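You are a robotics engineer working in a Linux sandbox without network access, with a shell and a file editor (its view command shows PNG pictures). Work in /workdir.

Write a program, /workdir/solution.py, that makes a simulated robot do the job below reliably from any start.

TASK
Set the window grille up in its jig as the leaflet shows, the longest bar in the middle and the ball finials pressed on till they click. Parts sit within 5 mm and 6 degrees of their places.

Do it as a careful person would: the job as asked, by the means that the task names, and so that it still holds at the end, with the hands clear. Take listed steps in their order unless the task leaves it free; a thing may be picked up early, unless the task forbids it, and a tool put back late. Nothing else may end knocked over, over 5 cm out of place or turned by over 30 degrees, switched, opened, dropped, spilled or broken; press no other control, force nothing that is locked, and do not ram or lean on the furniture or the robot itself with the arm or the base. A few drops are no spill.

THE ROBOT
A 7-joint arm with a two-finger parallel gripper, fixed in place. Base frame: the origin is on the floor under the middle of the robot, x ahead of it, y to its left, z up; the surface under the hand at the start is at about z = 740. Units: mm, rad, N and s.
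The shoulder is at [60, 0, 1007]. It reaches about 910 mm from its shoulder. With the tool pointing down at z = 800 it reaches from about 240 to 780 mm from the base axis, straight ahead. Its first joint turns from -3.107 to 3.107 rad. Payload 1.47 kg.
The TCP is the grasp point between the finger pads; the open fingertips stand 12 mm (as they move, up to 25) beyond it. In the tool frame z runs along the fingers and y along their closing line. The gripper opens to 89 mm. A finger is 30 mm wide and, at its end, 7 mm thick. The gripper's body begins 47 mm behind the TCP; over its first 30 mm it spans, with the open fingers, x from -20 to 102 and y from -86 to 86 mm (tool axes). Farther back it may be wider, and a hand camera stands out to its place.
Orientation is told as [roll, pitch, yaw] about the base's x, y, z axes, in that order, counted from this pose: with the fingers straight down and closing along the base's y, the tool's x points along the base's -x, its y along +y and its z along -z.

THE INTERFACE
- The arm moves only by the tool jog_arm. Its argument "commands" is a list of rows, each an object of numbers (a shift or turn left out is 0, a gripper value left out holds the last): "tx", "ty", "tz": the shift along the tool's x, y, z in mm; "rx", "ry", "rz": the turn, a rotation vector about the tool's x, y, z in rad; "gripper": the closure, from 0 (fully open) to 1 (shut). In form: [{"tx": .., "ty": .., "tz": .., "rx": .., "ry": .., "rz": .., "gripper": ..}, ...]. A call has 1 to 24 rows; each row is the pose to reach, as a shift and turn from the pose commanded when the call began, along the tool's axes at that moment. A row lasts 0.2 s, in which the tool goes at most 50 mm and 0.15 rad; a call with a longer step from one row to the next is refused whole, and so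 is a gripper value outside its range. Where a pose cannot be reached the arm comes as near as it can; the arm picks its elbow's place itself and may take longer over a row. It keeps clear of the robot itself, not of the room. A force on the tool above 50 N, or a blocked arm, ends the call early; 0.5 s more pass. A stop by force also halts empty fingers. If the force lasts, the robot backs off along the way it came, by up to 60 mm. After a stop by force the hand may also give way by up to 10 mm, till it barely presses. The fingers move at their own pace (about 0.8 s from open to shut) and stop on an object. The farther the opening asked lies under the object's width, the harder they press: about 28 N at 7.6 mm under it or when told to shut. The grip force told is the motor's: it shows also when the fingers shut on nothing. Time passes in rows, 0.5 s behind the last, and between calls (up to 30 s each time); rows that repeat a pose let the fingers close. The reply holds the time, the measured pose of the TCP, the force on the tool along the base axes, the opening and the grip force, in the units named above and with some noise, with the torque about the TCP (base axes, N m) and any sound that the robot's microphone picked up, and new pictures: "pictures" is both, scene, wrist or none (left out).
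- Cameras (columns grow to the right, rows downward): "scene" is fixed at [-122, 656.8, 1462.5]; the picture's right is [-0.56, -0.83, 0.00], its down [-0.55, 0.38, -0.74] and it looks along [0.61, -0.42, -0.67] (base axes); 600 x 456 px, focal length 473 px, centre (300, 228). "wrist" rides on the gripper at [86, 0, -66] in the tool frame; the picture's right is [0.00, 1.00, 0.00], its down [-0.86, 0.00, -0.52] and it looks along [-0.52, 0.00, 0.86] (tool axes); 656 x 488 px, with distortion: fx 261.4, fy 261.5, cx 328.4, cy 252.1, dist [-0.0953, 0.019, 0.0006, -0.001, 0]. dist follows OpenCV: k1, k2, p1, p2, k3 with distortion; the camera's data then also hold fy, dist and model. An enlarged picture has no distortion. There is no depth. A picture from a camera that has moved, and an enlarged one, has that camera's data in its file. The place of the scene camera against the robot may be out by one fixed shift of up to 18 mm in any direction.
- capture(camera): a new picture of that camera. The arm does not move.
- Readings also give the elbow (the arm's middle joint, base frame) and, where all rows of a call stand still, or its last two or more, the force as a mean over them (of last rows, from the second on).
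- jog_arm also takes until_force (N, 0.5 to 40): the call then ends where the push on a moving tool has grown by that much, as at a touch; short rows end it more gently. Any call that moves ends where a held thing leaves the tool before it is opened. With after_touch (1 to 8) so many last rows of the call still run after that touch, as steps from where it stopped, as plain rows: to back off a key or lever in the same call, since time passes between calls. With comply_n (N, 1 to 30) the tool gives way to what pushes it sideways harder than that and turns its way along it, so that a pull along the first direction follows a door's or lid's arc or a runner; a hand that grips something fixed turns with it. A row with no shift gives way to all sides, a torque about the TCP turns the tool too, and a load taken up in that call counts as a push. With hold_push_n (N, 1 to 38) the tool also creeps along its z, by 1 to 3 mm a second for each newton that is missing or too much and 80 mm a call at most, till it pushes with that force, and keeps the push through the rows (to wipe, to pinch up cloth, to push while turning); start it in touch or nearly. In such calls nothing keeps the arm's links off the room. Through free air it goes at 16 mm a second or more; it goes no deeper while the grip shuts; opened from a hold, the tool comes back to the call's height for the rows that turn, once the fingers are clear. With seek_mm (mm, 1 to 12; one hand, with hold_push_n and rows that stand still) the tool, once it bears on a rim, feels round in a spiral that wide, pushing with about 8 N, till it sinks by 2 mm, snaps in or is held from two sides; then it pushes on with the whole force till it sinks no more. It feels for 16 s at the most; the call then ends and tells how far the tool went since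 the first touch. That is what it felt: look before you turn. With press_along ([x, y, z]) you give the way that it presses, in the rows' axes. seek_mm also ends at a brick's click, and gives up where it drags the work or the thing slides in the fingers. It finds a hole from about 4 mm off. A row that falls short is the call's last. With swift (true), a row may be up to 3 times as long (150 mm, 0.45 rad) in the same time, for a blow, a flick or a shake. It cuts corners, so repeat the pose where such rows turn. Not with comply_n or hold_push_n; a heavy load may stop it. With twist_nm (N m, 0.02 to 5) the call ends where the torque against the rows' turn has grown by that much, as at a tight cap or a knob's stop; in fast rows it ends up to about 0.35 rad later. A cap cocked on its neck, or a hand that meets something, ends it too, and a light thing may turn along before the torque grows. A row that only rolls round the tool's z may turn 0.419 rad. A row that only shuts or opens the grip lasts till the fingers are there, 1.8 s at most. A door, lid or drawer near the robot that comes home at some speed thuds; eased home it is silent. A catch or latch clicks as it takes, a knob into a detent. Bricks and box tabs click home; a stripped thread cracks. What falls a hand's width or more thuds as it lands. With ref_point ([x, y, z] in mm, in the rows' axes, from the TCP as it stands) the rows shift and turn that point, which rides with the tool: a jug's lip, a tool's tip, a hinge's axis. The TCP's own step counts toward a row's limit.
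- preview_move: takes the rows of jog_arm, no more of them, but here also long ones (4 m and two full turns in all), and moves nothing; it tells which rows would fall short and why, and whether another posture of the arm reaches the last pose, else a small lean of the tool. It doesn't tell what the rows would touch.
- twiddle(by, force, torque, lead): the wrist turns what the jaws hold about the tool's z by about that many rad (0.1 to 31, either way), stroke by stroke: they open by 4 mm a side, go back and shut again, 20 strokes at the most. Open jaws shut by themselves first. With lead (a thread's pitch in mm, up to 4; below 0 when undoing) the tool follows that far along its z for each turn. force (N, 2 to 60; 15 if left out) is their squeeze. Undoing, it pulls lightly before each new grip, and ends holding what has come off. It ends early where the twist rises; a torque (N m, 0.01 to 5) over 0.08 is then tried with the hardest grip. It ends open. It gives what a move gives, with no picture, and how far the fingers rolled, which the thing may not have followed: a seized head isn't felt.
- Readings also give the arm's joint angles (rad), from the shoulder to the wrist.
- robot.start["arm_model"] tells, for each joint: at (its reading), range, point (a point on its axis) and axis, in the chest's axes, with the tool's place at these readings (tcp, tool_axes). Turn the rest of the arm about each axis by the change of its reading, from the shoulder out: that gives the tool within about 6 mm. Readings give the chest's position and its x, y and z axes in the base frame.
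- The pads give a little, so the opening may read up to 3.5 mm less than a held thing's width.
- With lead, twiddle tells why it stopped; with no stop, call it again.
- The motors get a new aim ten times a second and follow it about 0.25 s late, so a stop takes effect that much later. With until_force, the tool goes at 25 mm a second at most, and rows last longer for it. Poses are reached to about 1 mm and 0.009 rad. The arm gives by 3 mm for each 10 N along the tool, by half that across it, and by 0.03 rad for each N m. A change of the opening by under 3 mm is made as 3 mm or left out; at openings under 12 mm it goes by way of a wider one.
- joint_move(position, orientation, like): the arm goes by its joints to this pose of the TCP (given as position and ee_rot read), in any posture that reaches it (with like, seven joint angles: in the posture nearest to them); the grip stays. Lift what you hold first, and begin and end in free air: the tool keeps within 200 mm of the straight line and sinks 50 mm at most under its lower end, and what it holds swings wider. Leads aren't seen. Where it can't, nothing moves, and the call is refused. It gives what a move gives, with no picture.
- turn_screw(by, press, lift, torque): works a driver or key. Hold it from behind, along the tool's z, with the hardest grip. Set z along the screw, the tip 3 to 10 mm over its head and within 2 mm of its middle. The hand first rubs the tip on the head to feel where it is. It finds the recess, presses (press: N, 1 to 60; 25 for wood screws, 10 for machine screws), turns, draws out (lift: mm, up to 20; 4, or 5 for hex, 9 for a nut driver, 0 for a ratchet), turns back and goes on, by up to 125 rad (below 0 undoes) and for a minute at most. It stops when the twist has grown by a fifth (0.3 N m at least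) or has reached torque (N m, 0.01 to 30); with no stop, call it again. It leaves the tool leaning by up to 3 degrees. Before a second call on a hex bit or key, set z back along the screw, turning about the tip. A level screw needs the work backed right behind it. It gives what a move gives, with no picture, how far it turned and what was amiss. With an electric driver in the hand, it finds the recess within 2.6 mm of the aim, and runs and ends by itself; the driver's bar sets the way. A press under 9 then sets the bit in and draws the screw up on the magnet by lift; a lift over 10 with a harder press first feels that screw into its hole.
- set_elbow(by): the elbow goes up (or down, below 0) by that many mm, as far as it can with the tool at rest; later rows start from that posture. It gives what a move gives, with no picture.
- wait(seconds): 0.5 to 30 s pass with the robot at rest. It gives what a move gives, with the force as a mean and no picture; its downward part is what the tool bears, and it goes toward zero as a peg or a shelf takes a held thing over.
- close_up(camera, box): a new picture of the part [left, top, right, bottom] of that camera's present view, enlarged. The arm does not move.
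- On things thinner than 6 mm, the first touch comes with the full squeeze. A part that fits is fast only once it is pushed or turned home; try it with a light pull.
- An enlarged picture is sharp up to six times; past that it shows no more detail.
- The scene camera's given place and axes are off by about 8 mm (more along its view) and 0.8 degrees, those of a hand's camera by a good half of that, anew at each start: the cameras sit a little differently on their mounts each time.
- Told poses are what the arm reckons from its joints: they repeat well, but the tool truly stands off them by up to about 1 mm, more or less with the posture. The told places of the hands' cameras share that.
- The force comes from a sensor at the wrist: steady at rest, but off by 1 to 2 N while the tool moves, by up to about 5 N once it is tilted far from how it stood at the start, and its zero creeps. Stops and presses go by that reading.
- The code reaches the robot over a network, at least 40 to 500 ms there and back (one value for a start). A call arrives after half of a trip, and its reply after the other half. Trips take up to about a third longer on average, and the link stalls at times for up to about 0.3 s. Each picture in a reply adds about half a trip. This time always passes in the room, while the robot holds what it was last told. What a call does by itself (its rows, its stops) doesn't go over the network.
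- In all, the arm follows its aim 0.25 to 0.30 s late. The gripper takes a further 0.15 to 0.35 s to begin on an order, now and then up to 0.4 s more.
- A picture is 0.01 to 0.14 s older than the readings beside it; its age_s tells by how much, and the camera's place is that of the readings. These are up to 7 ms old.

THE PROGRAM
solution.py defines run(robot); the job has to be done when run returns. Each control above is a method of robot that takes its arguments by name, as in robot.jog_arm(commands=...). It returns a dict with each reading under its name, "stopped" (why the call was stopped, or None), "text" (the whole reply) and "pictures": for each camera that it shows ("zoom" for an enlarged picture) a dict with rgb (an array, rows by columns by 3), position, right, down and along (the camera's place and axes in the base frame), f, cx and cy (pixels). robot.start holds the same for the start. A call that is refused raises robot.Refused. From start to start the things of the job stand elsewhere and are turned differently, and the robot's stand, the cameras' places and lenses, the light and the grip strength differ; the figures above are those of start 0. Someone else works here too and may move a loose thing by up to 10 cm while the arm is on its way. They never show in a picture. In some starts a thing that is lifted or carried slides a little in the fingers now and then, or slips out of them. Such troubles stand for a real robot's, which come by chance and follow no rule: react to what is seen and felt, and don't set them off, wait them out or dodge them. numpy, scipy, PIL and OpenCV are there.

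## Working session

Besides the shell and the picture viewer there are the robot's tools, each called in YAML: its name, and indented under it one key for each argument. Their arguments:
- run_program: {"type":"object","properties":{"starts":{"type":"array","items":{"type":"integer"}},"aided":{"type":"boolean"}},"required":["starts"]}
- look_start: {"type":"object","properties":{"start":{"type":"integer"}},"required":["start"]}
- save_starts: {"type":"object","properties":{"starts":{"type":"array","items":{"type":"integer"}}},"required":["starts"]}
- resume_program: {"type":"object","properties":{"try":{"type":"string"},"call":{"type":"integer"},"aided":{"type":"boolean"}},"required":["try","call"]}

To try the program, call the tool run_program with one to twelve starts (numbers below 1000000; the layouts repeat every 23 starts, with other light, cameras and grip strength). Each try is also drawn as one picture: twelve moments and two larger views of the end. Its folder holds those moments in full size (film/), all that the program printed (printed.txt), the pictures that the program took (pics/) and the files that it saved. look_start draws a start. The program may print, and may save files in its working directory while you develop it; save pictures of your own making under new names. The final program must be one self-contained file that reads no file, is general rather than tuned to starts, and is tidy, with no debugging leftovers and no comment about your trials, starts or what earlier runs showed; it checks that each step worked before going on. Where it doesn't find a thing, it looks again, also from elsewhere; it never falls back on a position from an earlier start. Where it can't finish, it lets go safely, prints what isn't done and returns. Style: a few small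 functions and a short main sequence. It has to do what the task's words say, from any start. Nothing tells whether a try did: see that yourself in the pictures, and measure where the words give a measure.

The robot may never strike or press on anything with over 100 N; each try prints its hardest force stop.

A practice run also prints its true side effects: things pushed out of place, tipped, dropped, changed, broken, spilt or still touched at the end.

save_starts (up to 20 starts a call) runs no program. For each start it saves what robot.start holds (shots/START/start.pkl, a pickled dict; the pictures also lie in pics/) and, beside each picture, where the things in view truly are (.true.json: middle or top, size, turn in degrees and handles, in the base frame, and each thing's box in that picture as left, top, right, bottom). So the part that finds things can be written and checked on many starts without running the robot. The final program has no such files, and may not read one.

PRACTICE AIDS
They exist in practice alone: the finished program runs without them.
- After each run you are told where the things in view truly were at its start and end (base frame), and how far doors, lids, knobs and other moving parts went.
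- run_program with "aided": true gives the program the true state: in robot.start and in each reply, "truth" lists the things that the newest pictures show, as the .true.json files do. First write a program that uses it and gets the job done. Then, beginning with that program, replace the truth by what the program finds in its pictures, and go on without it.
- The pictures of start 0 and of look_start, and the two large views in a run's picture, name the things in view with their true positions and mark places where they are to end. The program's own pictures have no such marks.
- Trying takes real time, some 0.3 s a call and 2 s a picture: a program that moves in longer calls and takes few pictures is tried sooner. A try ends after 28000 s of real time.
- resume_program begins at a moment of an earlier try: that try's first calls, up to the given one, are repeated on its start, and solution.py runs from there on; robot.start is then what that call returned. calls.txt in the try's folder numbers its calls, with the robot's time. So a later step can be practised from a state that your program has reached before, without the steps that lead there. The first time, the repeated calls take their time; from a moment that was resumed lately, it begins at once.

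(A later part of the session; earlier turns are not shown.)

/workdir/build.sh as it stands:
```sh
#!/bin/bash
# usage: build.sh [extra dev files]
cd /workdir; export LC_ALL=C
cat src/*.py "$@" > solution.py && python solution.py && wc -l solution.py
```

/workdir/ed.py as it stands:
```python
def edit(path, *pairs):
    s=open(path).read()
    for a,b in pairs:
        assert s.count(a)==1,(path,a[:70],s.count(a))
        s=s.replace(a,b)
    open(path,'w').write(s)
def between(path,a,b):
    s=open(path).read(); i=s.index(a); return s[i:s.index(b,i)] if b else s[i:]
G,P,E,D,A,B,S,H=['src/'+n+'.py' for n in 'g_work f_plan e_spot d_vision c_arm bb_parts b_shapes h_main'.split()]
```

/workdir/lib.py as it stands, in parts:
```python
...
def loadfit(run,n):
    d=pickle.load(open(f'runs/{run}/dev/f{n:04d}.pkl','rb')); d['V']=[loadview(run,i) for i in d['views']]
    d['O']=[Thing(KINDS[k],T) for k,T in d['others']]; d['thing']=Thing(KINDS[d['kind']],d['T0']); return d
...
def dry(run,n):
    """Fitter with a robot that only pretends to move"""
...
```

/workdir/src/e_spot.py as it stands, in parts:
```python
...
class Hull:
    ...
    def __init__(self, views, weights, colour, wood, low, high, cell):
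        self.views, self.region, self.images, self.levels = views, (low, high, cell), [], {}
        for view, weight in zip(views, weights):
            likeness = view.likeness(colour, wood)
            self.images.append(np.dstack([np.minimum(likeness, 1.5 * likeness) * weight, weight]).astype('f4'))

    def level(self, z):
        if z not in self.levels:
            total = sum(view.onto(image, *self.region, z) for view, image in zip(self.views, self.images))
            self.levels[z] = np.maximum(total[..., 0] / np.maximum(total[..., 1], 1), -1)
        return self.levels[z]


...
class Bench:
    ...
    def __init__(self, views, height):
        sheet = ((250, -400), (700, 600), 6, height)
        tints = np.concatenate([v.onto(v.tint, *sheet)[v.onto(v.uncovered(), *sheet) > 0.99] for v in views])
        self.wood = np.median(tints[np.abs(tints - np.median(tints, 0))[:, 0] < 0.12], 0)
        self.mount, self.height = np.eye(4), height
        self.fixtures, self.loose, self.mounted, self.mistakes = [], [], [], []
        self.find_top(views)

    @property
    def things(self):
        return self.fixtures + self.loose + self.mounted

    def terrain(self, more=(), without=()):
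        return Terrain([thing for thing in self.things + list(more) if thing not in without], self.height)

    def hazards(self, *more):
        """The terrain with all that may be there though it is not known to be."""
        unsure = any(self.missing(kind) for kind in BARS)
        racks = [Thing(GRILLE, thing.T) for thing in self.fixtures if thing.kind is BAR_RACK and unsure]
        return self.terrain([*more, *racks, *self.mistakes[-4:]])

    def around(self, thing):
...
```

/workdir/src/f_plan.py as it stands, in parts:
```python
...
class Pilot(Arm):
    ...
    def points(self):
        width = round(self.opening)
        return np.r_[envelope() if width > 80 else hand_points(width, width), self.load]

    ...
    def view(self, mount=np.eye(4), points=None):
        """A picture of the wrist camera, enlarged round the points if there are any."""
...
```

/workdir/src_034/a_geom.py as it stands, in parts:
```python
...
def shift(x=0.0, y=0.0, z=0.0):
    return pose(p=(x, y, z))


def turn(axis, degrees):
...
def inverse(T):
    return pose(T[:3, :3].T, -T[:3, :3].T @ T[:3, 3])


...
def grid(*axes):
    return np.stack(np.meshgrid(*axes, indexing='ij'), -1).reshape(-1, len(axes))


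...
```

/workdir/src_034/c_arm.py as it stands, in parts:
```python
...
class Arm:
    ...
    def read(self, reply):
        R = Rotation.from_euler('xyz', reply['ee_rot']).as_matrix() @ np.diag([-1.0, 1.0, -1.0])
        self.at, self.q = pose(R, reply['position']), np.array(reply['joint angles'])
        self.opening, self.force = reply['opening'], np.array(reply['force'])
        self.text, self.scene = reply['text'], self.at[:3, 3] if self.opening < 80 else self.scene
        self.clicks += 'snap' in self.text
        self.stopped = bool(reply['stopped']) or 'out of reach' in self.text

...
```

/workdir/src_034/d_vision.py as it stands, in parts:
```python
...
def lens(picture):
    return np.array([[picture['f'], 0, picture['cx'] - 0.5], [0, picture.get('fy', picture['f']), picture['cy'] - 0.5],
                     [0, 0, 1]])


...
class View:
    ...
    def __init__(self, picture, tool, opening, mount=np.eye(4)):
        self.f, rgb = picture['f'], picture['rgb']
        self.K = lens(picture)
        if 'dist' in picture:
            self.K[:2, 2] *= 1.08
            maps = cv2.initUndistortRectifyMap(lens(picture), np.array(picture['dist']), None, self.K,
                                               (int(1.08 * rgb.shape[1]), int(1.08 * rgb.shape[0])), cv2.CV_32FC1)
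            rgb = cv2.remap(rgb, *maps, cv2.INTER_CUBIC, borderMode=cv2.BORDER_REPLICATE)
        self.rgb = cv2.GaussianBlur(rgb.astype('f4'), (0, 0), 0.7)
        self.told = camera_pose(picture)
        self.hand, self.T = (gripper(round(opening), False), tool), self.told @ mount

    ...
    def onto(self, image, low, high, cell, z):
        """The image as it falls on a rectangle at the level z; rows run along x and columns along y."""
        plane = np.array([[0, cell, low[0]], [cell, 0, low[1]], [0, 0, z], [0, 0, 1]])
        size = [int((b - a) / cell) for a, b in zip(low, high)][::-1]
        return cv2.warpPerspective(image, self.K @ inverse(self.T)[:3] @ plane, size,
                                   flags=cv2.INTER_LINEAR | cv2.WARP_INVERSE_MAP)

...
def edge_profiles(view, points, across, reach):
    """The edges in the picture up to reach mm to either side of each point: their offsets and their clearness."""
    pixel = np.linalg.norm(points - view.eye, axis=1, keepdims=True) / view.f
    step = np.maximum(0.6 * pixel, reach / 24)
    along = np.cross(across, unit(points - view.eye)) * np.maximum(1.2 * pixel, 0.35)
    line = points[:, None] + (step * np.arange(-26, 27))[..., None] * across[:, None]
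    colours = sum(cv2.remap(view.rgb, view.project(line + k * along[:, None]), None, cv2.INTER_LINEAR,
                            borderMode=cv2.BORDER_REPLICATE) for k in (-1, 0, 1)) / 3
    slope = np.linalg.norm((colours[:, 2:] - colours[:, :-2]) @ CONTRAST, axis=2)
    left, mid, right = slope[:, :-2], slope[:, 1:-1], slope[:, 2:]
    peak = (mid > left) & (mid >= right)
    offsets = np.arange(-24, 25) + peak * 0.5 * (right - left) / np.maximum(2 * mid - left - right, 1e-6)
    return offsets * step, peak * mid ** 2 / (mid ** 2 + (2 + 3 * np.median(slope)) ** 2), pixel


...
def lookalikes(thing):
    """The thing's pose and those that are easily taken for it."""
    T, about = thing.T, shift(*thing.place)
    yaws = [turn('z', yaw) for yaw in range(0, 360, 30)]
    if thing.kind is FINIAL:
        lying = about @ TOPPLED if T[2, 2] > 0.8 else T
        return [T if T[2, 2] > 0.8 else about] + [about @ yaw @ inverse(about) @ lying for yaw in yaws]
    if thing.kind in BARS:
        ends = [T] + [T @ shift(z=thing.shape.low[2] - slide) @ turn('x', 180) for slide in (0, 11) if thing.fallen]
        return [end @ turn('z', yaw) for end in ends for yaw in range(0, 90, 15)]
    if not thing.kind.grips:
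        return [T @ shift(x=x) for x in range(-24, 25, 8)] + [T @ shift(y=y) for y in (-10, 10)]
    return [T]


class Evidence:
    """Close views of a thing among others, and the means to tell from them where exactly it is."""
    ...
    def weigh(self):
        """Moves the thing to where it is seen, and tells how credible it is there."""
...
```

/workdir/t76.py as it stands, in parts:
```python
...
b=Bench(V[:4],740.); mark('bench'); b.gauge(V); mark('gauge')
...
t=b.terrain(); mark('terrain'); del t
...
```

```bash
cd /workdir && export OMP_NUM_THREADS=1 && grep -n "\.rgb" src/*.py | cut -c1-170; awk '$1>=865 && $1<=1075' runs/034_start45/dev/log.txt | grep -v "credit\|examine\|trail\|swing" | cut -c1-150 | head -70; grep -B3 "examine -> False" runs/034_start49/dev/log.txt | cut -c1-120;  grep "best -> fin" runs/034_start49/dev/log.txt; grep -h subswing runs/034*/dev/log.txt
```

```text
src/d_vision.py:28:        self.rgb = cv2.GaussianBlur(rgb.astype('f4'), (0, 0), 0.7)
src/d_vision.py:39:        return np.log(self.rgb + 4) @ np.array([[1, 0, -1], [-0.6, 1, -0.4]], 'f4').T
src/d_vision.py:53:        return ((pixels > border) & (pixels < np.array(self.rgb.shape[1::-1]) - border)).all(-1)
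src/d_vision.py:70:        way = grid(*map(np.arange, self.rgb.shape[:2]), [1])[:, [1, 0, 2]] @ (self.T[:3, :3] @ np.linalg.inv(self.K)).T
src/d_vision.py:71:        return (self.eye + way * (self.eye[2] - z) / np.maximum(-way[:, 2:], 1e-3)).reshape(self.rgb.shape)
src/d_vision.py:75:        mask = np.ones(self.rgb.shape[:2], 'f4')
src/d_vision.py:87:        grey = self.rgb.mean(2) + 4
src/d_vision.py:113:            view.onto(view.rgb.mean(2), *sheet).astype('u1'), view.onto(bare.astype('u1'), *sheet))
src/d_vision.py:171:    colours = sum(cv2.remap(view.rgb, view.project(line + k * along[:, None]), None, cv2.INTER_LINEAR,
 865   1497  182    fit#112 ring m=0.62 d=[-2.2 -0.   0.3] r=[-0.2 -0.1 -0.2] 
 873   1509  183    hold#113 m=69/70/71/71/72/71/69 d=[-0.8 -0.7 -0.5] r=[-0.4 -0.   0.3] op=15.9 
 873   1509  183   take -> op 15.9 held [-1.  -0.9 33.5]
 873   1509  183   put 
 880   1520  183    hold#114 m=59/76/80/63/58/60/59 d=[ 2.5  0.8 -4.4] r=[-0.5 -0.   0.6] op=15.9 
 883   1523  184    hold#115 m=71/71/71/60/55/55/52 d=[-0.2 -0.1  0.1] r=[-0.2 -0.   0.1] op=15.9 
 883   1523  184    fit#116 rail m=0.69 d=[ 0.1 -0.2 -0.1] r=[-0.   0.  -0.1] 
 883   1523  184    TROUBLE in put the ring does not go in as it is held
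 883   1523  184   recover 
 885   1526  184    put 
 894   1546  184     hold#117 m=80/80/81/79/38/37/34 d=[1.  0.3 0.4] r=[-0.1  0.   0.1] op=15.9 
 897   1549  185     hold#118 m=75/74/76/73/72/44/42 d=[-0.  -0.1  0. ] r=[-0.1 -0.   0. ] op=15.9 
 899   1552  185     lower [ 265.9 -144.8   47.2] yaw 73 tilt 0
 900   1554  185        ~ jog_arm row 5: F changed by as m z 794.4 F [0.0, 0.0, 0.7] op 15.9
 901   1556  185     lower -> False [ 265.7 -145.7   51.7] F [ 0.1 -1.4  7.3]
 905   1559  185     hold#119 m=80/81/81/80/39/38/36 d=[-0.2 -0.1 -0.4] r=[-0.  -0.  -0.1] op=15.9 
 908   1562  186     hold#120 m=74/74/69/74/73/44/43 d=[-0.   0.1 -0.2] r=[ 0. -0. -0.] op=15.9 
 910   1565  186     lower [ 266.9 -144.5   46.6] yaw 73 tilt 0
 911   1567  186        ~ jog_arm row 5: F changed by as m z 794.4 F [0.2, 0.3, 0.7] op 15.9
 912   1569  186     lower -> False [ 267.  -145.6   51.6] F [-0.4 -1.6  8.1]
 916   1572  186     hold#121 m=82/81/82/80/37/33/29 d=[0.4 0.1 0.2] r=[-0. -0. -0.] op=15.9 
 919   1575  187     hold#122 m=75/74/69/75/72/39/43 d=[-0.1  0.  -0. ] r=[-0. -0. -0.] op=15.9 
 921   1578  187     lower [ 264.6 -143.9   46.8] yaw 73 tilt 0
 922   1580  187        ~ jog_arm row 5: F changed by as m z 794.4 F [1.1, 1.7, 0.7] op 15.9
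 923   1582  187     lower -> False [ 264.5 -145.6   51.4] F [ 0.7 -0.7  7.6]
 927   1585  187     hold#123 m=76/77/81/75/74/29/36 d=[0.  0.4 0.4] r=[ 0.2 -0.  -0.4] op=15.9 
 930   1588  188     hold#124 m=56/60/64/65/65/36/33 d=[-2.  -0.5  1.3] r=[ 0.1 -0.  -0.1] op=15.9 
 932   1591  188     lower [ 266.5 -144.6   48.5] yaw 73 tilt 0
 933   1594  188        ~ jog_arm row 5: F changed by as m z 794.6 F [1.0, 1.9, 0.7] op 15.9
 937   1598  188     lower -> True [ 266.7 -145.6   51.5] F [ 1.  -2.2  7.2]
 942   1604  188   review 250
 954   1623  192     fit#125 ring m=0.57 d=[0. 0. 0.] r=[-0.  0.  0.] 
 968   1649  196     fit#126 ring m=0.57 d=[0. 0. 0.] r=[0. 0. 0.] 
 968   1649  199    find_urgent -> []
 968   1649  199   plans -> 20 best 1.8 held [ 0.   0.  34.5]
 968   1649  199   take ring [ 267.4 -142.5   58.8] yaw -108 tilt -0
 973   1662  200    fit#127 ring m=0.83 d=[-0.9  0.5 -0.6] r=[-0.3 -0.1  0.1] 
 981   1673  200    hold#128 m=78/79/79/65/67/69/68 d=[-0.1 -1.2  0.6] r=[-0.4 -0.   0.3] op=15.9 
 981   1673  200   take -> op 15.9 held [-0.6 -1.2 35.5]
 981   1673  200   put 
 988   1684  200    hold#129 m=80/80/81/79/56/58/37 d=[-0.1  0.9 -0.1] r=[-0.2 -0.   0.2] op=15.9 
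 991   1687  201    hold#130 m=76/76/76/54/54/55/51 d=[-0.2 -0.1  0.1] r=[-0.1 -0.   0. ] op=15.9 
 991   1687  201    fit#131 rail m=0.68 d=[-0.2  0.2 -0.2] r=[-0.  -0.  -0.1] 
 993   1690  201    lower [-33.7   1.8 176.7] yaw 180 tilt -5
 995   1699  201    lower -> True [-33.2   1.5 178.7] F [-1.1 -0.7  3.8]
 998   1703  201   sits 
1005   1712  202    fit#132 ring m=0.70 d=[-0.1 -0.1  1. ] r=[-0.1  0.1  0.8] 
1005   1712  202    fit#133 ring m=0.66 d=[0.4 0.7 0.3] r=[-0.  0.  1.] 
1005   1712  202   sits -> True
1005   1712  202  install ==== ring [ 28.2  -0.  141.4]
1005   1712  202   plans -> 8 best 2.4 held [ 0.   0.  34.5]
1005   1712  202   take ring [-97.  104.8  49.2] yaw -113 tilt 45
1012   1723  203    fit#134 ring m=0.61 d=[-1.9  0.1 -1.3] r=[-0.  -0.  -0.4] 
1020   1734  203    hold#135 m=81/85/85/82/77/77/76 d=[-1.6 -1.   2. ] r=[-0.1 -0.   0.2] op=15.9 
1020   1734  203   take -> op 15.9 held [-2.  -1.6 36.6]
1020   1734  203   put 
1040   1756  204    hold#136 m=75/76/76/75/61/60/52 d=[1.1 0.4 0.3] r=[-0.  -0.   0.2] op=15.9 
1043   1758  204    hold#137 m=75/76/77/75/58/55/54 d=[ 0.2  0.1 -0.1] r=[-0.  -0.   0.1] op=15.9 
1043   1758  204    fit#138 rail m=0.62 d=[ 1.1 -2.3  0. ] r=[0.  0.  0.1] 
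1043   1758  204    TROUBLE in put the ring does not go in as it is held
1043   1758  204   recover 
1045   1762  204    put 
1068   1785  205     hold#139 m=80/76/79/77/77/75/74 d=[-1.  -0.2 -0.1] r=[-0. -0.  0.] op=15.9 
1071   1788  206     hold#140 m=76/75/75/73/71/69/69 d=[-0.2  0.1 -0. ] r=[-0. -0.  0.] op=15.9 
1073   1791  206     lower [-97.3 104.5  52.6] yaw -113 tilt 40
1074   1793  206     lower -> True [-97.3 104.1  51.7] F [ 0.4 -0.6 -0.6]
 113    194   50   weigh moved [ 0.7 -0.4 -1.6] 28
 113    194   50   credit 0.26 up 0.18
 113    194   50   fit#5 finial m=0.27 d=[ 0.1  0.1 -0.3] r=[-0.  0. -0.] 
 113    194   50  examine -> False
--
 170    269   57   weigh moved [ 0.2 -1.1 -2.5] 27
 170    269   57   credit 0.27 up 0.18
 170    269   57   fit#6 finial m=0.29 d=[-0.  -0.1  0.2] r=[-0.  0.  0.] 
 170    269   57  examine -> False
--
 230    346   64   weigh moved [-2.7  0.2 -0.9] 28
 230    346   64   credit 0.28 up 0.11
 230    346   64   fit#7 finial m=0.30 d=[ 0.  -0.   0.1] r=[-0.  0.  0.] 
 230    346   64  examine -> False
--
 564    914  155   weigh moved [-4.4  0.1 -0.2] 19
 564    914  155   credit 0.27 up 0.18
 564    914  155   fit#40 finial m=0.27 d=[ 0.   0.  -0.1] r=[-0.  0. -0.] 
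 564    914  155  examine -> False
  49     57    8   best -> finial [457. 183. 747.] finial [ 724. -118.  761.] finial [ 601. -108.  748.] finial [623.  -1. 756.] finial [575. -77. 749.]
 157    248   52   best -> finial [575. -76. 750.]
 219    329   60   best -> finial [579. -78. 749.]
 551    892  151   best -> finial [580. -78. 748.]
 613    976  159   best -> finial [580. -79. 749.]
1505   2478  275    subswing (0.275,) 0.83 0.11 0.35 2.7 0.87 -0.39 2.67 -> 0.84 -0.03 0.28 2.62 0.52 0.08 1.74
 711   1389  180    subswing (0.275,) 1.56 0.95 -0.04 0.93 -0.72 1.85 -0.94 -> 1.38 0.61 0.04 1.3 0.21 1.02 -0.14
 716   1398  180    subswing (0.275,) 1.22 0.27 0.12 1.68 1.15 0.18 0.65 -> 1.03 -0.07 0.21 2.05 2.07 -0.65 1.45
```

```bash
cd /workdir && export OMP_NUM_THREADS=1 && awk '$1>=613 && $1<=630' runs/034_start49/dev/log.txt | cut -c1-120 | head -8; python - <<'E'
import cv2,numpy as np
ims=[cv2.imread(f'/workdir/runs/034_start49/dev/f{n:04d}.jpg') for n in (5,7,41)]
cv2.imwrite('/workdir/v/a.png',cv2.resize(np.vstack(ims),None,fx=.7,fy=.7,interpolation=cv2.INTER_AREA))
E
```

```text
 613    976  159   best -> finial [580. -79. 749.]
 613    976  159  examine finial [-263.6  200.1   11.5]
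 624    995  163   weigh moved [ 0.8 -0.6 -0.6] 19
 624    995  163   credit 0.60 up 0.11
 624    995  164   fit#41 finial m=0.60 d=[-0. -0. -0.] r=[ 0. -0.  0.] 
 624    995  164  examine -> True
 624    995  168  find_urgent -> []
 624    995  168  install ==== short bar [-116.4    1.   194.7]
```

View /workdir/v/a.png

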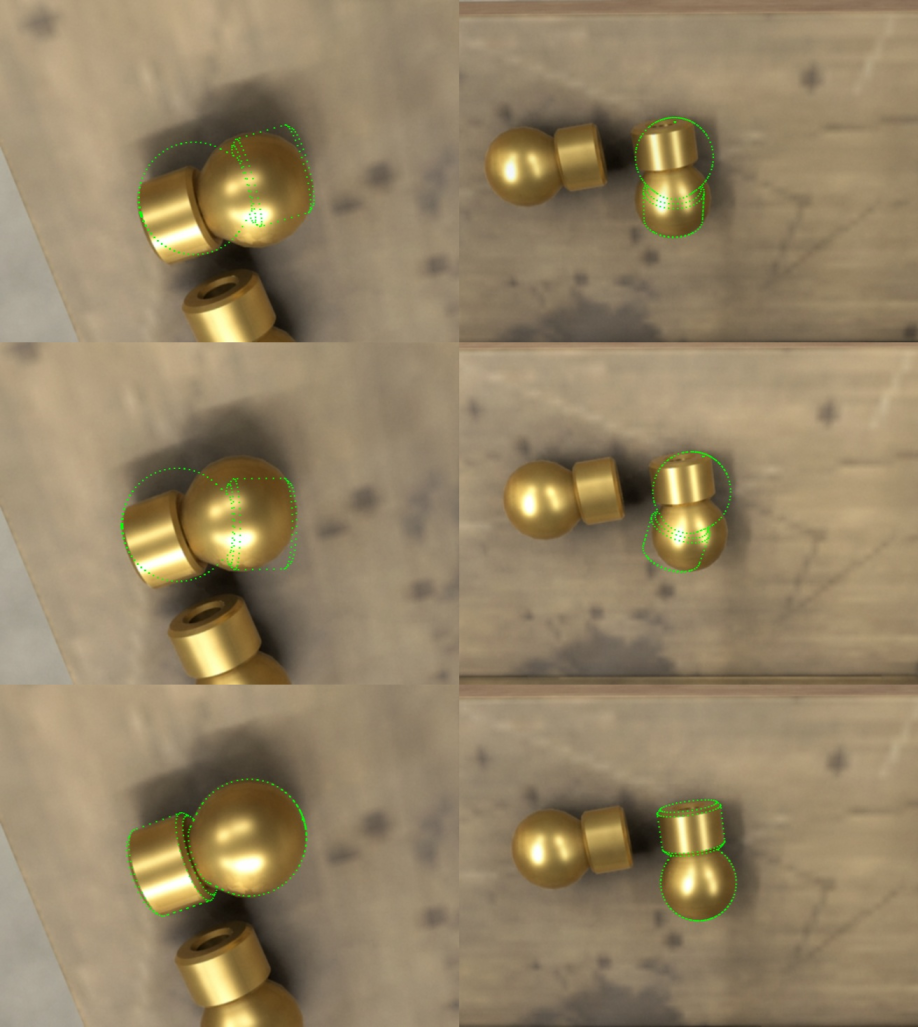

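```bash
cd /workdir && export OMP_NUM_THREADS=1 && python - <<'E'
from ed import *
edit(D,("""    T, about = thing.T, shift(*thing.place)
    yaws = [turn('z', yaw) for yaw in range(0, 360, 30)]
    if thing.kind is FINIAL:
        lying = about @ TOPPLED if T[2, 2] > 0.8 else T
        return [T if T[2, 2] > 0.8 else about] + [about @ yaw @ inverse(about) @ lying for yaw in yaws]
""","""    T, ball, middle = thing.T, shift(*thing.place), shift(*thing.middle)
    if thing.kind is FINIAL:
        standing, lying = (T, ball @ TOPPLED) if T[2, 2] > 0.8 else (ball, T)
        pivots = [(ball, yaw) for yaw in range(0, 360, 30)] + [(middle, yaw) for yaw in range(90, 271, 30)]
        return [standing] + [pivot @ turn('z', yaw) @ inverse(pivot) @ lying for pivot, yaw in pivots]
"""),
("""        self.f, rgb = picture['f'], picture['rgb']
        self.K = lens(picture)
""","""        self.f, self.K, self.raw = picture['f'], lens(picture), picture['rgb']
"""),
("""            maps = cv2.initUndistortRectifyMap(lens(picture), np.array(picture['dist']), None, self.K,
                                               (int(1.08 * rgb.shape[1]), int(1.08 * rgb.shape[0])), cv2.CV_32FC1)
            rgb = cv2.remap(rgb, *maps, cv2.INTER_CUBIC, borderMode=cv2.BORDER_REPLICATE)
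        self.rgb = cv2.GaussianBlur(rgb.astype('f4'), (0, 0), 0.7)
""","""            maps = cv2.initUndistortRectifyMap(lens(picture), np.array(picture['dist']), None, self.K,
                                               [int(1.08 * side) for side in self.raw.shape[1::-1]], cv2.CV_32FC1)
            self.raw = cv2.remap(self.raw, *maps, cv2.INTER_CUBIC, borderMode=cv2.BORDER_REPLICATE)
"""),
("""    @property
    def eye(self):""","""    @property
    def rgb(self):
        return cv2.GaussianBlur(self.raw.astype('f4'), (0, 0), 0.7)

    @property
    def eye(self):"""),
("np.array(self.rgb.shape[1::-1]) - border","np.array(self.raw.shape[1::-1]) - border"),
("grid(*map(np.arange, self.rgb.shape[:2]), [1])","grid(*map(np.arange, self.raw.shape[:2]), [1])"),
(".reshape(self.rgb.shape)",".reshape(self.raw.shape)"),("np.ones(self.rgb.shape[:2], 'f4')","np.ones(self.raw.shape[:2], 'f4')"),
("""    line = points[:, None] + (step * np.arange(-26, 27))[..., None] * across[:, None]
    colours = sum(cv2.remap(view.rgb, view""","""    line, rgb = points[:, None] + (step * np.arange(-26, 27))[..., None] * across[:, None], view.rgb
    colours = sum(cv2.remap(rgb, view"""))
edit(E,("""            self.images.append(np.dstack([np.minimum(likeness, 1.5 * likeness) * weight, weight]).astype('f4'))
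""","""            self.images.append(np.int16(1000 * np.dstack([np.minimum(likeness, 1.5 * likeness) * weight, weight])))
"""),("""            total = sum(view.onto(image, *self.region, z) for view, image in zip(self.views, self.images))
            self.levels[z] = np.maximum(total[..., 0] / np.maximum(total[..., 1], 1), -1)
""","""            total = sum(np.float32(view.onto(image, *self.region, z)) for view, image in zip(self.views, self.images))
            self.levels[z] = np.maximum(total[..., 0] / np.maximum(total[..., 1], 1000), -1)
"""))
E
awk 'length>120' src/*.py; python t76.py; cat > t77.py <<'E'
exec(open('lib.py').read())
f=dry('034_start49',624); b=f.bench
for n in (5,6,7,40):
    d=loadfit('034_start49',n); t=d['thing']; b.around=lambda x:d['O']; t0=time.time()
    print(Evidence(t,d['V'],b).weigh(),t.place,t.T[:3,2],time.time()-t0)
E
python t77.py
```

```text
imports                      rss 91 hwm 91 traced [0, 0] 0s
module                       rss 130 hwm 130 traced [31, 34] 2s
15 views                     rss 155 hwm 155 traced [48, 52] 2s
bench                        rss 165 hwm 197 traced [49, 84] 3s
gauge                        rss 218 hwm 256 traced [49, 106] 6s
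leaflet 13 levels            rss 251 hwm 256 traced [73, 109] 7s
finial 13 levels             rss 245 hwm 256 traced [79, 109] 9s
rail 7 levels                rss 242 hwm 256 traced [78, 112] 13s
ring 18 levels               rss 251 hwm 256 traced [84, 119] 15s
long bar 16 levels           rss 252 hwm 256 traced [84, 118] 17s
medium bar 25 levels         rss 252 hwm 270 traced [89, 128] 19s
short bar 32 levels          rss 254 hwm 270 traced [93, 130] 20s
sleeve 43 levels             rss 254 hwm 270 traced [99, 125] 21s
jig 8 levels                 rss 265 hwm 270 traced [82, 118] 23s
rail rack 12 levels          rss 265 hwm 270 traced [83, 109] 24s
ring cradle 12 levels        rss 271 hwm 285 traced [84, 127] 25s
peg board 14 levels          rss 271 hwm 285 traced [85, 126] 26s
bar rack 18 levels           rss 271 hwm 285 traced [87, 124] 28s
[('lea', 654, -274, 746), ('jig', 460, -50, 739), ('rai', 505, -380, 739), ('rin', 339, 220, 741), ('peg', 340, -340, 740), ('bar', 555, 275, 740), ('fin', 286, -141, 750), ('fin', 281, -238, 749), ('fin', 384, -408, 749), ('fin', 254, -421, 750), ('fin', 287, -385, 749), ('rai', 552, -381, 765), ('rai', 497, -381, 765), ('rai', 443, -383, 765), ('rin', 515, 105, 763), ('rin', 427, 279, 763), ('rin', 251, -202, 762), ('rin', 551, 438, 762), ('lon', 555, 370, 984), ('med', 555, 323, 959), ('med', 555, 275, 959), ('sho', 555, 179, 934), ('sho', 556, 226, 934), ('sle', 257, 197, 769), ('sle', 396, 206, 769), ('sle', 418, 312, 769)]
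terrain                      rss 250 hwm 285 traced [78, 104] 28s
ring 39 levels               rss 270 hwm 285 traced [102, 138] 31s
medium bar 86 levels         rss 285 hwm 336 traced [123, 200] 36s
dry                          rss 223 hwm 336 traced [64, 123] 36s
urgent                       rss 251 hwm 336 traced [64, 108] 41s
choose                       rss 251 hwm 336 traced [64, 107] 43s
go                           rss 223 hwm 336 traced [68, 107] 44s
look                         rss 223 hwm 336 traced [68, 111] 44s
aside                        rss 250 hwm 336 traced [68, 110] 45s
0.5585740631899943 [583.07 -74.02 749.38] [0.61 0.78 0.11] 4.660212516784668
0.5498296101519824 [582.77 -73.85 749.57] [0.61 0.78 0.11] 4.674419164657593
0.5511296432353147 [582.66 -73.97 749.72] [0.61 0.79 0.11] 4.673715591430664
0.5447244957077026 [582.79 -74.09 749.64] [0.61 0.79 0.11] 4.617373943328857
```

```bash
cd /workdir && ./build.sh hooks.py && cp -r src src_035; rm -rf runs/034*/pics
```

```text
1959 solution.py
```

run_program:
  starts: [46,53,54,55,56,57,58,59]

```text
start 46: the program ran to its end; ended at 3741 s after 2147 calls; force stops 0; side effects: none; picture: runs/035_start46/film.png
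truly, at the start (base frame, mm): punched rail middle [764.0, 9.0, 766.0], turned -46.0 degrees; punched rail middle [802.0, 47.0, 766.0], turned -46.0 degrees; punched rail middle [841.0, 92.0, 766.0], turned -45.0 degrees; short square bar middle [443.0, 484.0, 844.0], turned -45.0 degrees; medium square bar middle [341.0, 586.0, 857.0], turned -45.0 degrees; long square bar middle [307.0, 619.0, 869.0], turned -45.0 degrees; medium square bar middle [375.0, 552.0, 857.0], turned -45.0 degrees; short square bar middle [409.0, 518.0, 844.0], turned -45.0 degrees; knuckled sleeve middle [472.0, 512.0, 770.0], turned 99.0 degrees; knuckled sleeve middle [594.0, 313.0, 770.0], turned 32.0 degrees; knuckled sleeve middle [477.0, 143.0, 770.0], turned -172.0 degrees; scroll ring middle [237.0, 559.0, 763.0], turned -65.0 degrees; scroll ring middle [334.0, 338.0, 763.0], turned 146.0 degrees; scroll ring middle [551.0, 523.0, 763.0], turned 19.0 degrees; scroll ring middle [257.0, 254.0, 763.0], turned 78.0 degrees; ball finial middle [388.0, 139.0, 750.0], turned 171.0 degrees
truly, at the end (base frame, mm): punched rail middle [538.0, 255.0, 856.0], turned 135.0 degrees; punched rail middle [538.0, 256.0, 910.0], turned -45.0 degrees; punched rail middle [537.0, 255.0, 788.0], turned 135.0 degrees; short square bar middle [619.0, 173.0, 844.0], turned 45.0 degrees; medium square bar middle [578.0, 214.0, 857.0], turned -135.0 degrees; long square bar middle [537.0, 255.0, 870.0], turned -45.0 degrees; medium square bar middle [497.0, 296.0, 857.0], turned -45.0 degrees; short square bar middle [456.0, 337.0, 845.0], turned -135.0 degrees; knuckled sleeve middle [456.0, 337.0, 822.0], turned -2.0 degrees; knuckled sleeve middle [620.0, 173.0, 822.0], turned -132.0 degrees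; knuckled sleeve middle [538.0, 255.0, 822.0], turned 83.0 degrees; scroll ring middle [557.0, 235.0, 883.0], turned 135.0 degrees; scroll ring middle [477.0, 317.0, 883.0], turned -45.0 degrees; scroll ring middle [600.0, 193.0, 883.0], turned -44.0 degrees; scroll ring middle [517.0, 276.0, 883.0], turned 135.0 degrees; ball finial middle [388.0, 139.0, 750.0], turned 171.0 degrees
Trying again: the short bar has slipped out.
Trying again: the medium bar has slipped out.
Trying again: a move was cut short.
Trying again: the fingers do not get round the finial.
Trying again: the fingers do not get round the finial.
Trying again: the fingers do not get round the finial.
Trying again: the fingers do not get round the finial.
Trying again: the fingers do not get round the finial.
Trying again: the fingers do not get round the finial.
Trying again: the fingers do not get round the finial.
Trying again: the fingers do not get round the finial.
Trying again: the fingers do not get round the finial.
Trying again: the fingers do not get round the finial.
Trying again: the fingers do not get round the finial.
Trying again: the fingers do not get round the finial.
Trying again: the fingers do not get round the finial.
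Trying again: the fingers do not get round the finial.
Stopped, as a finial could not be set in its place. Not mounted: 4 x finial.

start 53: the program ran to its end; ended at 2784 s after 1660 calls; force stops 0; side effects: none; picture: runs/035_start53/film.png
truly, at the start (base frame, mm): punched rail middle [658.0, 120.0, 766.0], turned -45.0 degrees; punched rail middle [705.0, 166.0, 766.0], turned -48.0 degrees; punched rail middle [739.0, 207.0, 766.0], turned -45.0 degrees; short square bar middle [336.0, 590.0, 844.0], turned -45.0 degrees; medium square bar middle [235.0, 692.0, 857.0], turned -45.0 degrees; long square bar middle [201.0, 726.0, 869.0], turned -45.0 degrees; medium square bar middle [269.0, 658.0, 857.0], turned -45.0 degrees; short square bar middle [303.0, 624.0, 844.0], turned -45.0 degrees; knuckled sleeve middle [144.0, 392.0, 770.0], turned 93.0 degrees; knuckled sleeve middle [192.0, 510.0, 770.0], turned -121.0 degrees; knuckled sleeve middle [308.0, 238.0, 770.0], turned -120.0 degrees; scroll ring middle [24.0, 526.0, 763.0], turned -30.0 degrees; scroll ring middle [71.0, 684.0, 763.0], turned 6.0 degrees; scroll ring middle [276.0, 502.0, 763.0], turned -147.0 degrees; scroll ring middle [375.0, 206.0, 763.0], turned 57.0 degrees; ball finial middle [231.0, 260.0, 750.0], turned -107.0 degrees
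truly, at the end (base frame, mm): punched rail middle [431.0, 361.0, 788.0], turned 135.0 degrees; punched rail middle [431.0, 361.0, 856.0], turned 135.0 degrees; punched rail middle [431.0, 362.0, 910.0], turned -45.0 degrees; short square bar middle [513.0, 279.0, 844.0], turned -135.0 degrees; medium square bar middle [390.0, 402.0, 857.0], turned 45.0 degrees; long square bar middle [431.0, 361.0, 870.0], turned -45.0 degrees; medium square bar middle [472.0, 320.0, 857.0], turned 45.0 degrees; short square bar middle [349.0, 443.0, 845.0], turned -134.0 degrees; knuckled sleeve middle [432.0, 361.0, 822.0], turned -177.0 degrees; knuckled sleeve middle [350.0, 443.0, 822.0], turned -169.0 degrees; knuckled sleeve middle [513.0, 279.0, 822.0], turned 105.0 degrees; scroll ring middle [494.0, 300.0, 883.0], turned 135.0 degrees; scroll ring middle [410.0, 381.0, 883.0], turned -45.0 degrees; scroll ring middle [370.0, 423.0, 883.0], turned -45.0 degrees; scroll ring middle [451.0, 341.0, 883.0], turned -46.0 degrees; ball finial middle [472.0, 320.0, 966.0], turned -29.0 degrees
Trying again: the sleeve has slipped out.
Trying again: the sleeve could not be taken where it lay.
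Trying again: a move was cut short.

start 54: the program ran to its end; ended at 2042 s after 1279 calls; force stops 0; side effects: none; picture: runs/035_start54/film.png
truly, at the start (base frame, mm): punched rail middle [658.0, 120.0, 766.0], turned -45.0 degrees; punched rail middle [703.0, 165.0, 766.0], turned -45.0 degrees; punched rail middle [737.0, 201.0, 766.0], turned -46.0 degrees; short square bar middle [336.0, 590.0, 844.0], turned -45.0 degrees; medium square bar middle [235.0, 692.0, 857.0], turned -45.0 degrees; long square bar middle [201.0, 726.0, 869.0], turned -45.0 degrees; medium square bar middle [269.0, 658.0, 857.0], turned -45.0 degrees; short square bar middle [303.0, 624.0, 844.0], turned -45.0 degrees; knuckled sleeve middle [131.0, 658.0, 770.0], turned -122.0 degrees; knuckled sleeve middle [142.0, 731.0, 770.0], turned -117.0 degrees; knuckled sleeve middle [40.0, 451.0, 770.0], turned 90.0 degrees; scroll ring middle [290.0, 542.0, 763.0], turned -130.0 degrees; scroll ring middle [286.0, 477.0, 763.0], turned -124.0 degrees; scroll ring middle [203.0, 566.0, 763.0], turned 48.0 degrees; scroll ring middle [379.0, 675.0, 763.0], turned 37.0 degrees; ball finial middle [648.0, 378.0, 750.0], turned -152.0 degrees
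truly, at the end (base frame, mm): punched rail middle [431.0, 361.0, 788.0], turned 135.0 degrees; punched rail middle [432.0, 362.0, 856.0], turned 135.0 degrees; punched rail middle [432.0, 362.0, 910.0], turned -45.0 degrees; short square bar middle [513.0, 279.0, 844.0], turned -135.0 degrees; medium square bar middle [391.0, 402.0, 857.0], turned 45.0 degrees; long square bar middle [431.0, 361.0, 870.0], turned -45.0 degrees; medium square bar middle [472.0, 320.0, 857.0], turned 45.0 degrees; short square bar middle [350.0, 444.0, 845.0], turned -135.0 degrees; knuckled sleeve middle [432.0, 361.0, 822.0], turned -68.0 degrees; knuckled sleeve middle [349.0, 443.0, 822.0], turned 149.0 degrees; knuckled sleeve middle [514.0, 279.0, 822.0], turned -16.0 degrees; scroll ring middle [411.0, 382.0, 883.0], turned -45.0 degrees; scroll ring middle [371.0, 423.0, 883.0], turned -45.0 degrees; scroll ring middle [493.0, 301.0, 883.0], turned -45.0 degrees; scroll ring middle [453.0, 342.0, 883.0], turned -45.0 degrees; ball finial middle [392.0, 403.0, 966.0], turned 135.0 degrees

start 55: the program ran to its end; ended at 2414 s after 1515 calls; force stops 0; side effects: none; picture: runs/035_start55/film.png
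truly, at the start (base frame, mm): punched rail middle [500.0, -330.0, 766.0], turned -90.0 degrees; punched rail middle [565.0, -330.0, 766.0], turned -91.0 degrees; punched rail middle [610.0, -330.0, 766.0], turned -90.0 degrees; short square bar middle [605.0, 229.0, 844.0], turned -90.0 degrees; medium square bar middle [605.0, 373.0, 857.0], turned -90.0 degrees; long square bar middle [605.0, 421.0, 869.0], turned -90.0 degrees; medium square bar middle [605.0, 325.0, 857.0], turned -90.0 degrees; short square bar middle [605.0, 277.0, 844.0], turned -90.0 degrees; knuckled sleeve middle [591.0, 484.0, 770.0], turned -173.0 degrees; knuckled sleeve middle [312.0, 261.0, 770.0], turned 63.0 degrees; knuckled sleeve middle [568.0, 353.0, 770.0], turned 41.0 degrees; scroll ring middle [497.0, 247.0, 763.0], turned -29.0 degrees; scroll ring middle [441.0, 69.0, 763.0], turned 123.0 degrees; scroll ring middle [322.0, 45.0, 763.0], turned 101.0 degrees; scroll ring middle [697.0, 139.0, 763.0], turned -22.0 degrees; ball finial middle [396.0, -120.0, 750.0], turned -87.0 degrees
truly, at the end (base frame, mm): punched rail middle [510.0, 0.0, 788.0], turned 90.0 degrees; punched rail middle [510.0, 0.0, 856.0], turned -90.0 degrees; punched rail middle [511.0, -1.0, 910.0], turned -90.0 degrees; short square bar middle [510.0, -116.0, 845.0], turned -180.0 degrees; medium square bar middle [510.0, 58.0, 857.0], turned -180.0 degrees; long square bar middle [510.0, 0.0, 869.0], turned 0.0 degrees; medium square bar middle [510.0, -58.0, 857.0], turned -180.0 degrees; short square bar middle [510.0, 116.0, 844.0], turned -180.0 degrees; knuckled sleeve middle [510.0, -1.0, 822.0], turned 156.0 degrees; knuckled sleeve middle [511.0, -116.0, 822.0], turned -75.0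 degrees; knuckled sleeve middle [510.0, 116.0, 822.0], turned -108.0 degrees; scroll ring middle [511.0, -29.0, 883.0], turned -90.0 degrees; scroll ring middle [511.0, 29.0, 883.0], turned 90.0 degrees; scroll ring middle [511.0, 87.0, 883.0], turned -89.0 degrees; scroll ring middle [511.0, -87.0, 883.0], turned -90.0 degrees; ball finial middle [511.0, -58.0, 966.0], turned -118.0 degrees
Trying again: the ring does not go in as it is held.
Trying again: the finial has slipped out.

start 56: the program ran to its end; ended at 2185 s after 1254 calls; force stops 0; side effects: none; picture: runs/035_start56/film.png
truly, at the start (base frame, mm): punched rail middle [500.0, -480.0, 766.0], turned -90.0 degrees; punched rail middle [560.0, -481.0, 766.0], turned -92.0 degrees; punched rail middle [610.0, -480.0, 766.0], turned -90.0 degrees; short square bar middle [605.0, 79.0, 844.0], turned -90.0 degrees; medium square bar middle [605.0, 223.0, 857.0], turned -90.0 degrees; long square bar middle [605.0, 271.0, 869.0], turned -90.0 degrees; medium square bar middle [605.0, 175.0, 857.0], turned -90.0 degrees; short square bar middle [605.0, 127.0, 844.0], turned -90.0 degrees; knuckled sleeve middle [747.0, -76.0, 770.0], turned 68.0 degrees; knuckled sleeve middle [609.0, -8.0, 770.0], turned 64.0 degrees; knuckled sleeve middle [332.0, 229.0, 770.0], turned 144.0 degrees; scroll ring middle [475.0, 337.0, 763.0], turned -162.0 degrees; scroll ring middle [402.0, 194.0, 775.0], turned 19.0 degrees; scroll ring middle [356.0, -187.0, 763.0], turned 24.0 degrees; scroll ring middle [293.0, 166.0, 763.0], turned 78.0 degrees; ball finial middle [420.0, -294.0, 750.0], turned -79.0 degrees
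truly, at the end (base frame, mm): punched rail middle [510.0, -150.0, 788.0], turned -90.0 degrees; punched rail middle [510.0, -151.0, 856.0], turned 90.0 degrees; punched rail middle [511.0, -152.0, 910.0], turned 90.0 degrees; short square bar middle [510.0, -267.0, 845.0], turned 180.0 degrees; medium square bar middle [510.0, -93.0, 857.0], turned 180.0 degrees; long square bar middle [510.0, -151.0, 870.0], turned -90.0 degrees; medium square bar middle [510.0, -209.0, 857.0], turned 180.0 degrees; short square bar middle [510.0, -35.0, 845.0], turned 0.0 degrees; knuckled sleeve middle [510.0, -35.0, 822.0], turned 13.0 degrees; knuckled sleeve middle [510.0, -150.0, 822.0], turned -163.0 degrees; knuckled sleeve middle [510.0, -266.0, 822.0], turned 25.0 degrees; scroll ring middle [512.0, -238.0, 883.0], turned 90.0 degrees; scroll ring middle [510.0, -180.0, 883.0], turned -91.0 degrees; scroll ring middle [510.0, -122.0, 883.0], turned 90.0 degrees; scroll ring middle [509.0, -65.0, 883.0], turned 89.0 degrees; ball finial middle [510.0, -152.0, 991.0], turned -45.0 degrees

start 57: the program ran to its end; ended at 4722 s after 2454 calls; force stops 0; side effects: none; picture: runs/035_start57/film.png
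truly, at the start (base frame, mm): punched rail middle [728.0, 50.0, 766.0], turned -45.0 degrees; punched rail middle [756.0, 81.0, 766.0], turned -45.0 degrees; punched rail middle [798.0, 120.0, 766.0], turned -41.0 degrees; short square bar middle [407.0, 519.0, 844.0], turned -45.0 degrees; medium square bar middle [305.0, 621.0, 857.0], turned -45.0 degrees; long square bar middle [271.0, 655.0, 869.0], turned -45.0 degrees; medium square bar middle [339.0, 587.0, 857.0], turned -45.0 degrees; short square bar middle [373.0, 553.0, 844.0], turned -45.0 degrees; knuckled sleeve middle [101.0, 390.0, 770.0], turned 174.0 degrees; knuckled sleeve middle [613.0, 415.0, 770.0], turned -130.0 degrees; knuckled sleeve middle [542.0, 425.0, 770.0], turned 73.0 degrees; scroll ring middle [385.0, 646.0, 763.0], turned -76.0 degrees; scroll ring middle [250.0, 248.0, 763.0], turned -136.0 degrees; scroll ring middle [432.0, 182.0, 763.0], turned 136.0 degrees; scroll ring middle [216.0, 321.0, 763.0], turned -160.0 degrees; ball finial middle [555.0, 368.0, 750.0], turned -167.0 degrees
truly, at the end (base frame, mm): punched rail middle [502.0, 290.0, 788.0], turned -45.0 degrees; punched rail middle [502.0, 290.0, 856.0], turned 135.0 degrees; punched rail middle [776.0, 257.0, 750.0], turned -63.0 degrees; short square bar middle [584.0, 208.0, 844.0], turned -135.0 degrees; medium square bar middle [461.0, 331.0, 857.0], turned -135.0 degrees; long square bar middle [502.0, 290.0, 869.0], turned -45.0 degrees; medium square bar middle [543.0, 249.0, 857.0], turned -135.0 degrees; short square bar middle [420.0, 372.0, 844.0], turned -135.0 degrees; knuckled sleeve middle [585.0, 209.0, 822.0], turned 48.0 degrees; knuckled sleeve middle [503.0, 290.0, 822.0], turned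 -31.0 degrees; knuckled sleeve middle [420.0, 373.0, 822.0], turned -162.0 degrees; scroll ring middle [439.0, 351.0, 883.0], turned -45.0 degrees; scroll ring middle [563.0, 229.0, 883.0], turned 134.0 degrees; scroll ring middle [481.0, 311.0, 883.0], turned -45.0 degrees; scroll ring middle [523.0, 269.0, 883.0], turned 134.0 degrees; ball finial middle [553.0, 366.0, 757.0], turned 147.0 degrees
Trying again: the finial has slipped out.
Trying again: a move was cut short.
Trying again: the ring does not go in as it is held.
Trying again: a move was cut short.
Trying again: a move was cut short.
Trying again: the rail could not be taken where it lay.
Trying again: the rail could not be taken where it lay.
Trying again: the rail could not be taken where it lay.
Trying again: the rail could not be taken where it lay.
Trying again: the rail could not be taken where it lay.
Trying again: the rail could not be taken where it lay.
Trying again: the rail could not be taken where it lay.
Trying again: the rail could not be taken where it lay.
Trying again: the rail could not be taken where it lay.
Trying again: the rail could not be taken where it lay.
Trying again: the rail could not be taken where it lay.
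Stopped, as a rail could not be set in its place. Not mounted: 5 x finial, 1 x rail.

start 58: the program ran to its end; ended at 3743 s after 2269 calls; force stops 0; side effects: none; picture: runs/035_start58/film.png
truly, at the start (base frame, mm): punched rail middle [764.0, 14.0, 766.0], turned -45.0 degrees; punched rail middle [803.0, 53.0, 766.0], turned -45.0 degrees; punched rail middle [850.0, 98.0, 766.0], turned -48.0 degrees; short square bar middle [443.0, 484.0, 844.0], turned -45.0 degrees; medium square bar middle [341.0, 586.0, 857.0], turned -45.0 degrees; long square bar middle [307.0, 619.0, 869.0], turned -45.0 degrees; medium square bar middle [375.0, 552.0, 857.0], turned -45.0 degrees; short square bar middle [409.0, 518.0, 844.0], turned -45.0 degrees; knuckled sleeve middle [298.0, 419.0, 770.0], turned -1.0 degrees; knuckled sleeve middle [238.0, 581.0, 770.0], turned 109.0 degrees; knuckled sleeve middle [103.0, 389.0, 770.0], turned -35.0 degrees; scroll ring middle [502.0, 392.0, 748.0], turned 88.0 degrees; scroll ring middle [386.0, 463.0, 763.0], turned 67.0 degrees; scroll ring middle [506.0, 175.0, 763.0], turned 160.0 degrees; scroll ring middle [212.0, 297.0, 763.0], turned -116.0 degrees; ball finial middle [412.0, 218.0, 750.0], turned -163.0 degrees
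truly, at the end (base frame, mm): punched rail middle [537.0, 255.0, 788.0], turned 135.0 degrees; punched rail middle [803.0, 53.0, 766.0], turned -45.0 degrees; punched rail middle [119.0, 619.0, 744.0], turned 60.0 degrees; short square bar middle [620.0, 173.0, 845.0], turned -135.0 degrees; medium square bar middle [496.0, 296.0, 857.0], turned -135.0 degrees; long square bar middle [537.0, 255.0, 869.0], turned -45.0 degrees; medium square bar middle [578.0, 214.0, 857.0], turned -135.0 degrees; short square bar middle [455.0, 337.0, 844.0], turned -135.0 degrees; knuckled sleeve middle [538.0, 255.0, 822.0], turned 84.0 degrees; knuckled sleeve middle [620.0, 174.0, 822.0], turned 42.0 degrees; knuckled sleeve middle [83.0, 170.0, 58.0], turned 2.0 degrees; scroll ring middle [502.0, 392.0, 748.0], turned 88.0 degrees; scroll ring middle [436.0, 422.0, 763.0], turned -49.0 degrees; scroll ring middle [506.0, 175.0, 763.0], turned 160.0 degrees; scroll ring middle [212.0, 297.0, 763.0], turned -116.0 degrees; ball finial middle [412.0, 218.0, 750.0], turned -163.0 degrees
Trying again: a move was cut short.
Trying again: the sleeve has slipped out.
Trying again: no sleeve is to be found.
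Trying again: no sleeve is to be found.
Trying again: no sleeve is to be found.

start 59: the program ran to its end; ended at 2139 s after 1304 calls; force stops 0; side effects: none; picture: runs/035_start59/film.png
truly, at the start (base frame, mm): punched rail middle [500.0, -480.0, 766.0], turned -90.0 degrees; punched rail middle [544.0, -485.0, 766.0], turned -89.0 degrees; punched rail middle [601.0, -479.0, 766.0], turned -85.0 degrees; short square bar middle [605.0, 79.0, 844.0], turned -90.0 degrees; medium square bar middle [605.0, 223.0, 857.0], turned -90.0 degrees; long square bar middle [605.0, 271.0, 869.0], turned -90.0 degrees; medium square bar middle [605.0, 175.0, 857.0], turned -90.0 degrees; short square bar middle [605.0, 127.0, 844.0], turned -90.0 degrees; knuckled sleeve middle [323.0, 122.0, 770.0], turned -86.0 degrees; knuckled sleeve middle [302.0, -38.0, 770.0], turned -13.0 degrees; knuckled sleeve middle [564.0, 187.0, 770.0], turned -17.0 degrees; scroll ring middle [654.0, 291.0, 763.0], turned 142.0 degrees; scroll ring middle [549.0, 81.0, 763.0], turned -58.0 degrees; scroll ring middle [544.0, 316.0, 763.0], turned 49.0 degrees; scroll ring middle [328.0, 179.0, 763.0], turned 44.0 degrees; ball finial middle [416.0, -136.0, 750.0], turned -70.0 degrees
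truly, at the end (base frame, mm): punched rail middle [510.0, -150.0, 856.0], turned 90.0 degrees; punched rail middle [510.0, -151.0, 910.0], turned 90.0 degrees; punched rail middle [510.0, -151.0, 788.0], turned -90.0 degrees; short square bar middle [510.0, -267.0, 845.0], turned 180.0 degrees; medium square bar middle [510.0, -93.0, 857.0], turned -179.0 degrees; long square bar middle [510.0, -150.0, 869.0], turned -90.0 degrees; medium square bar middle [510.0, -208.0, 857.0], turned 180.0 degrees; short square bar middle [510.0, -34.0, 844.0], turned 0.0 degrees; knuckled sleeve middle [510.0, -150.0, 822.0], turned 8.0 degrees; knuckled sleeve middle [510.0, -267.0, 822.0], turned -72.0 degrees; knuckled sleeve middle [511.0, -34.0, 822.0], turned 13.0 degrees; scroll ring middle [511.0, -65.0, 883.0], turned -90.0 degrees; scroll ring middle [511.0, -122.0, 883.0], turned 90.0 degrees; scroll ring middle [510.0, -178.0, 883.0], turned -90.0 degrees; scroll ring middle [510.0, -239.0, 883.0], turned -90.0 degrees; ball finial middle [510.0, -93.0, 966.0], turned 14.0 degrees
```

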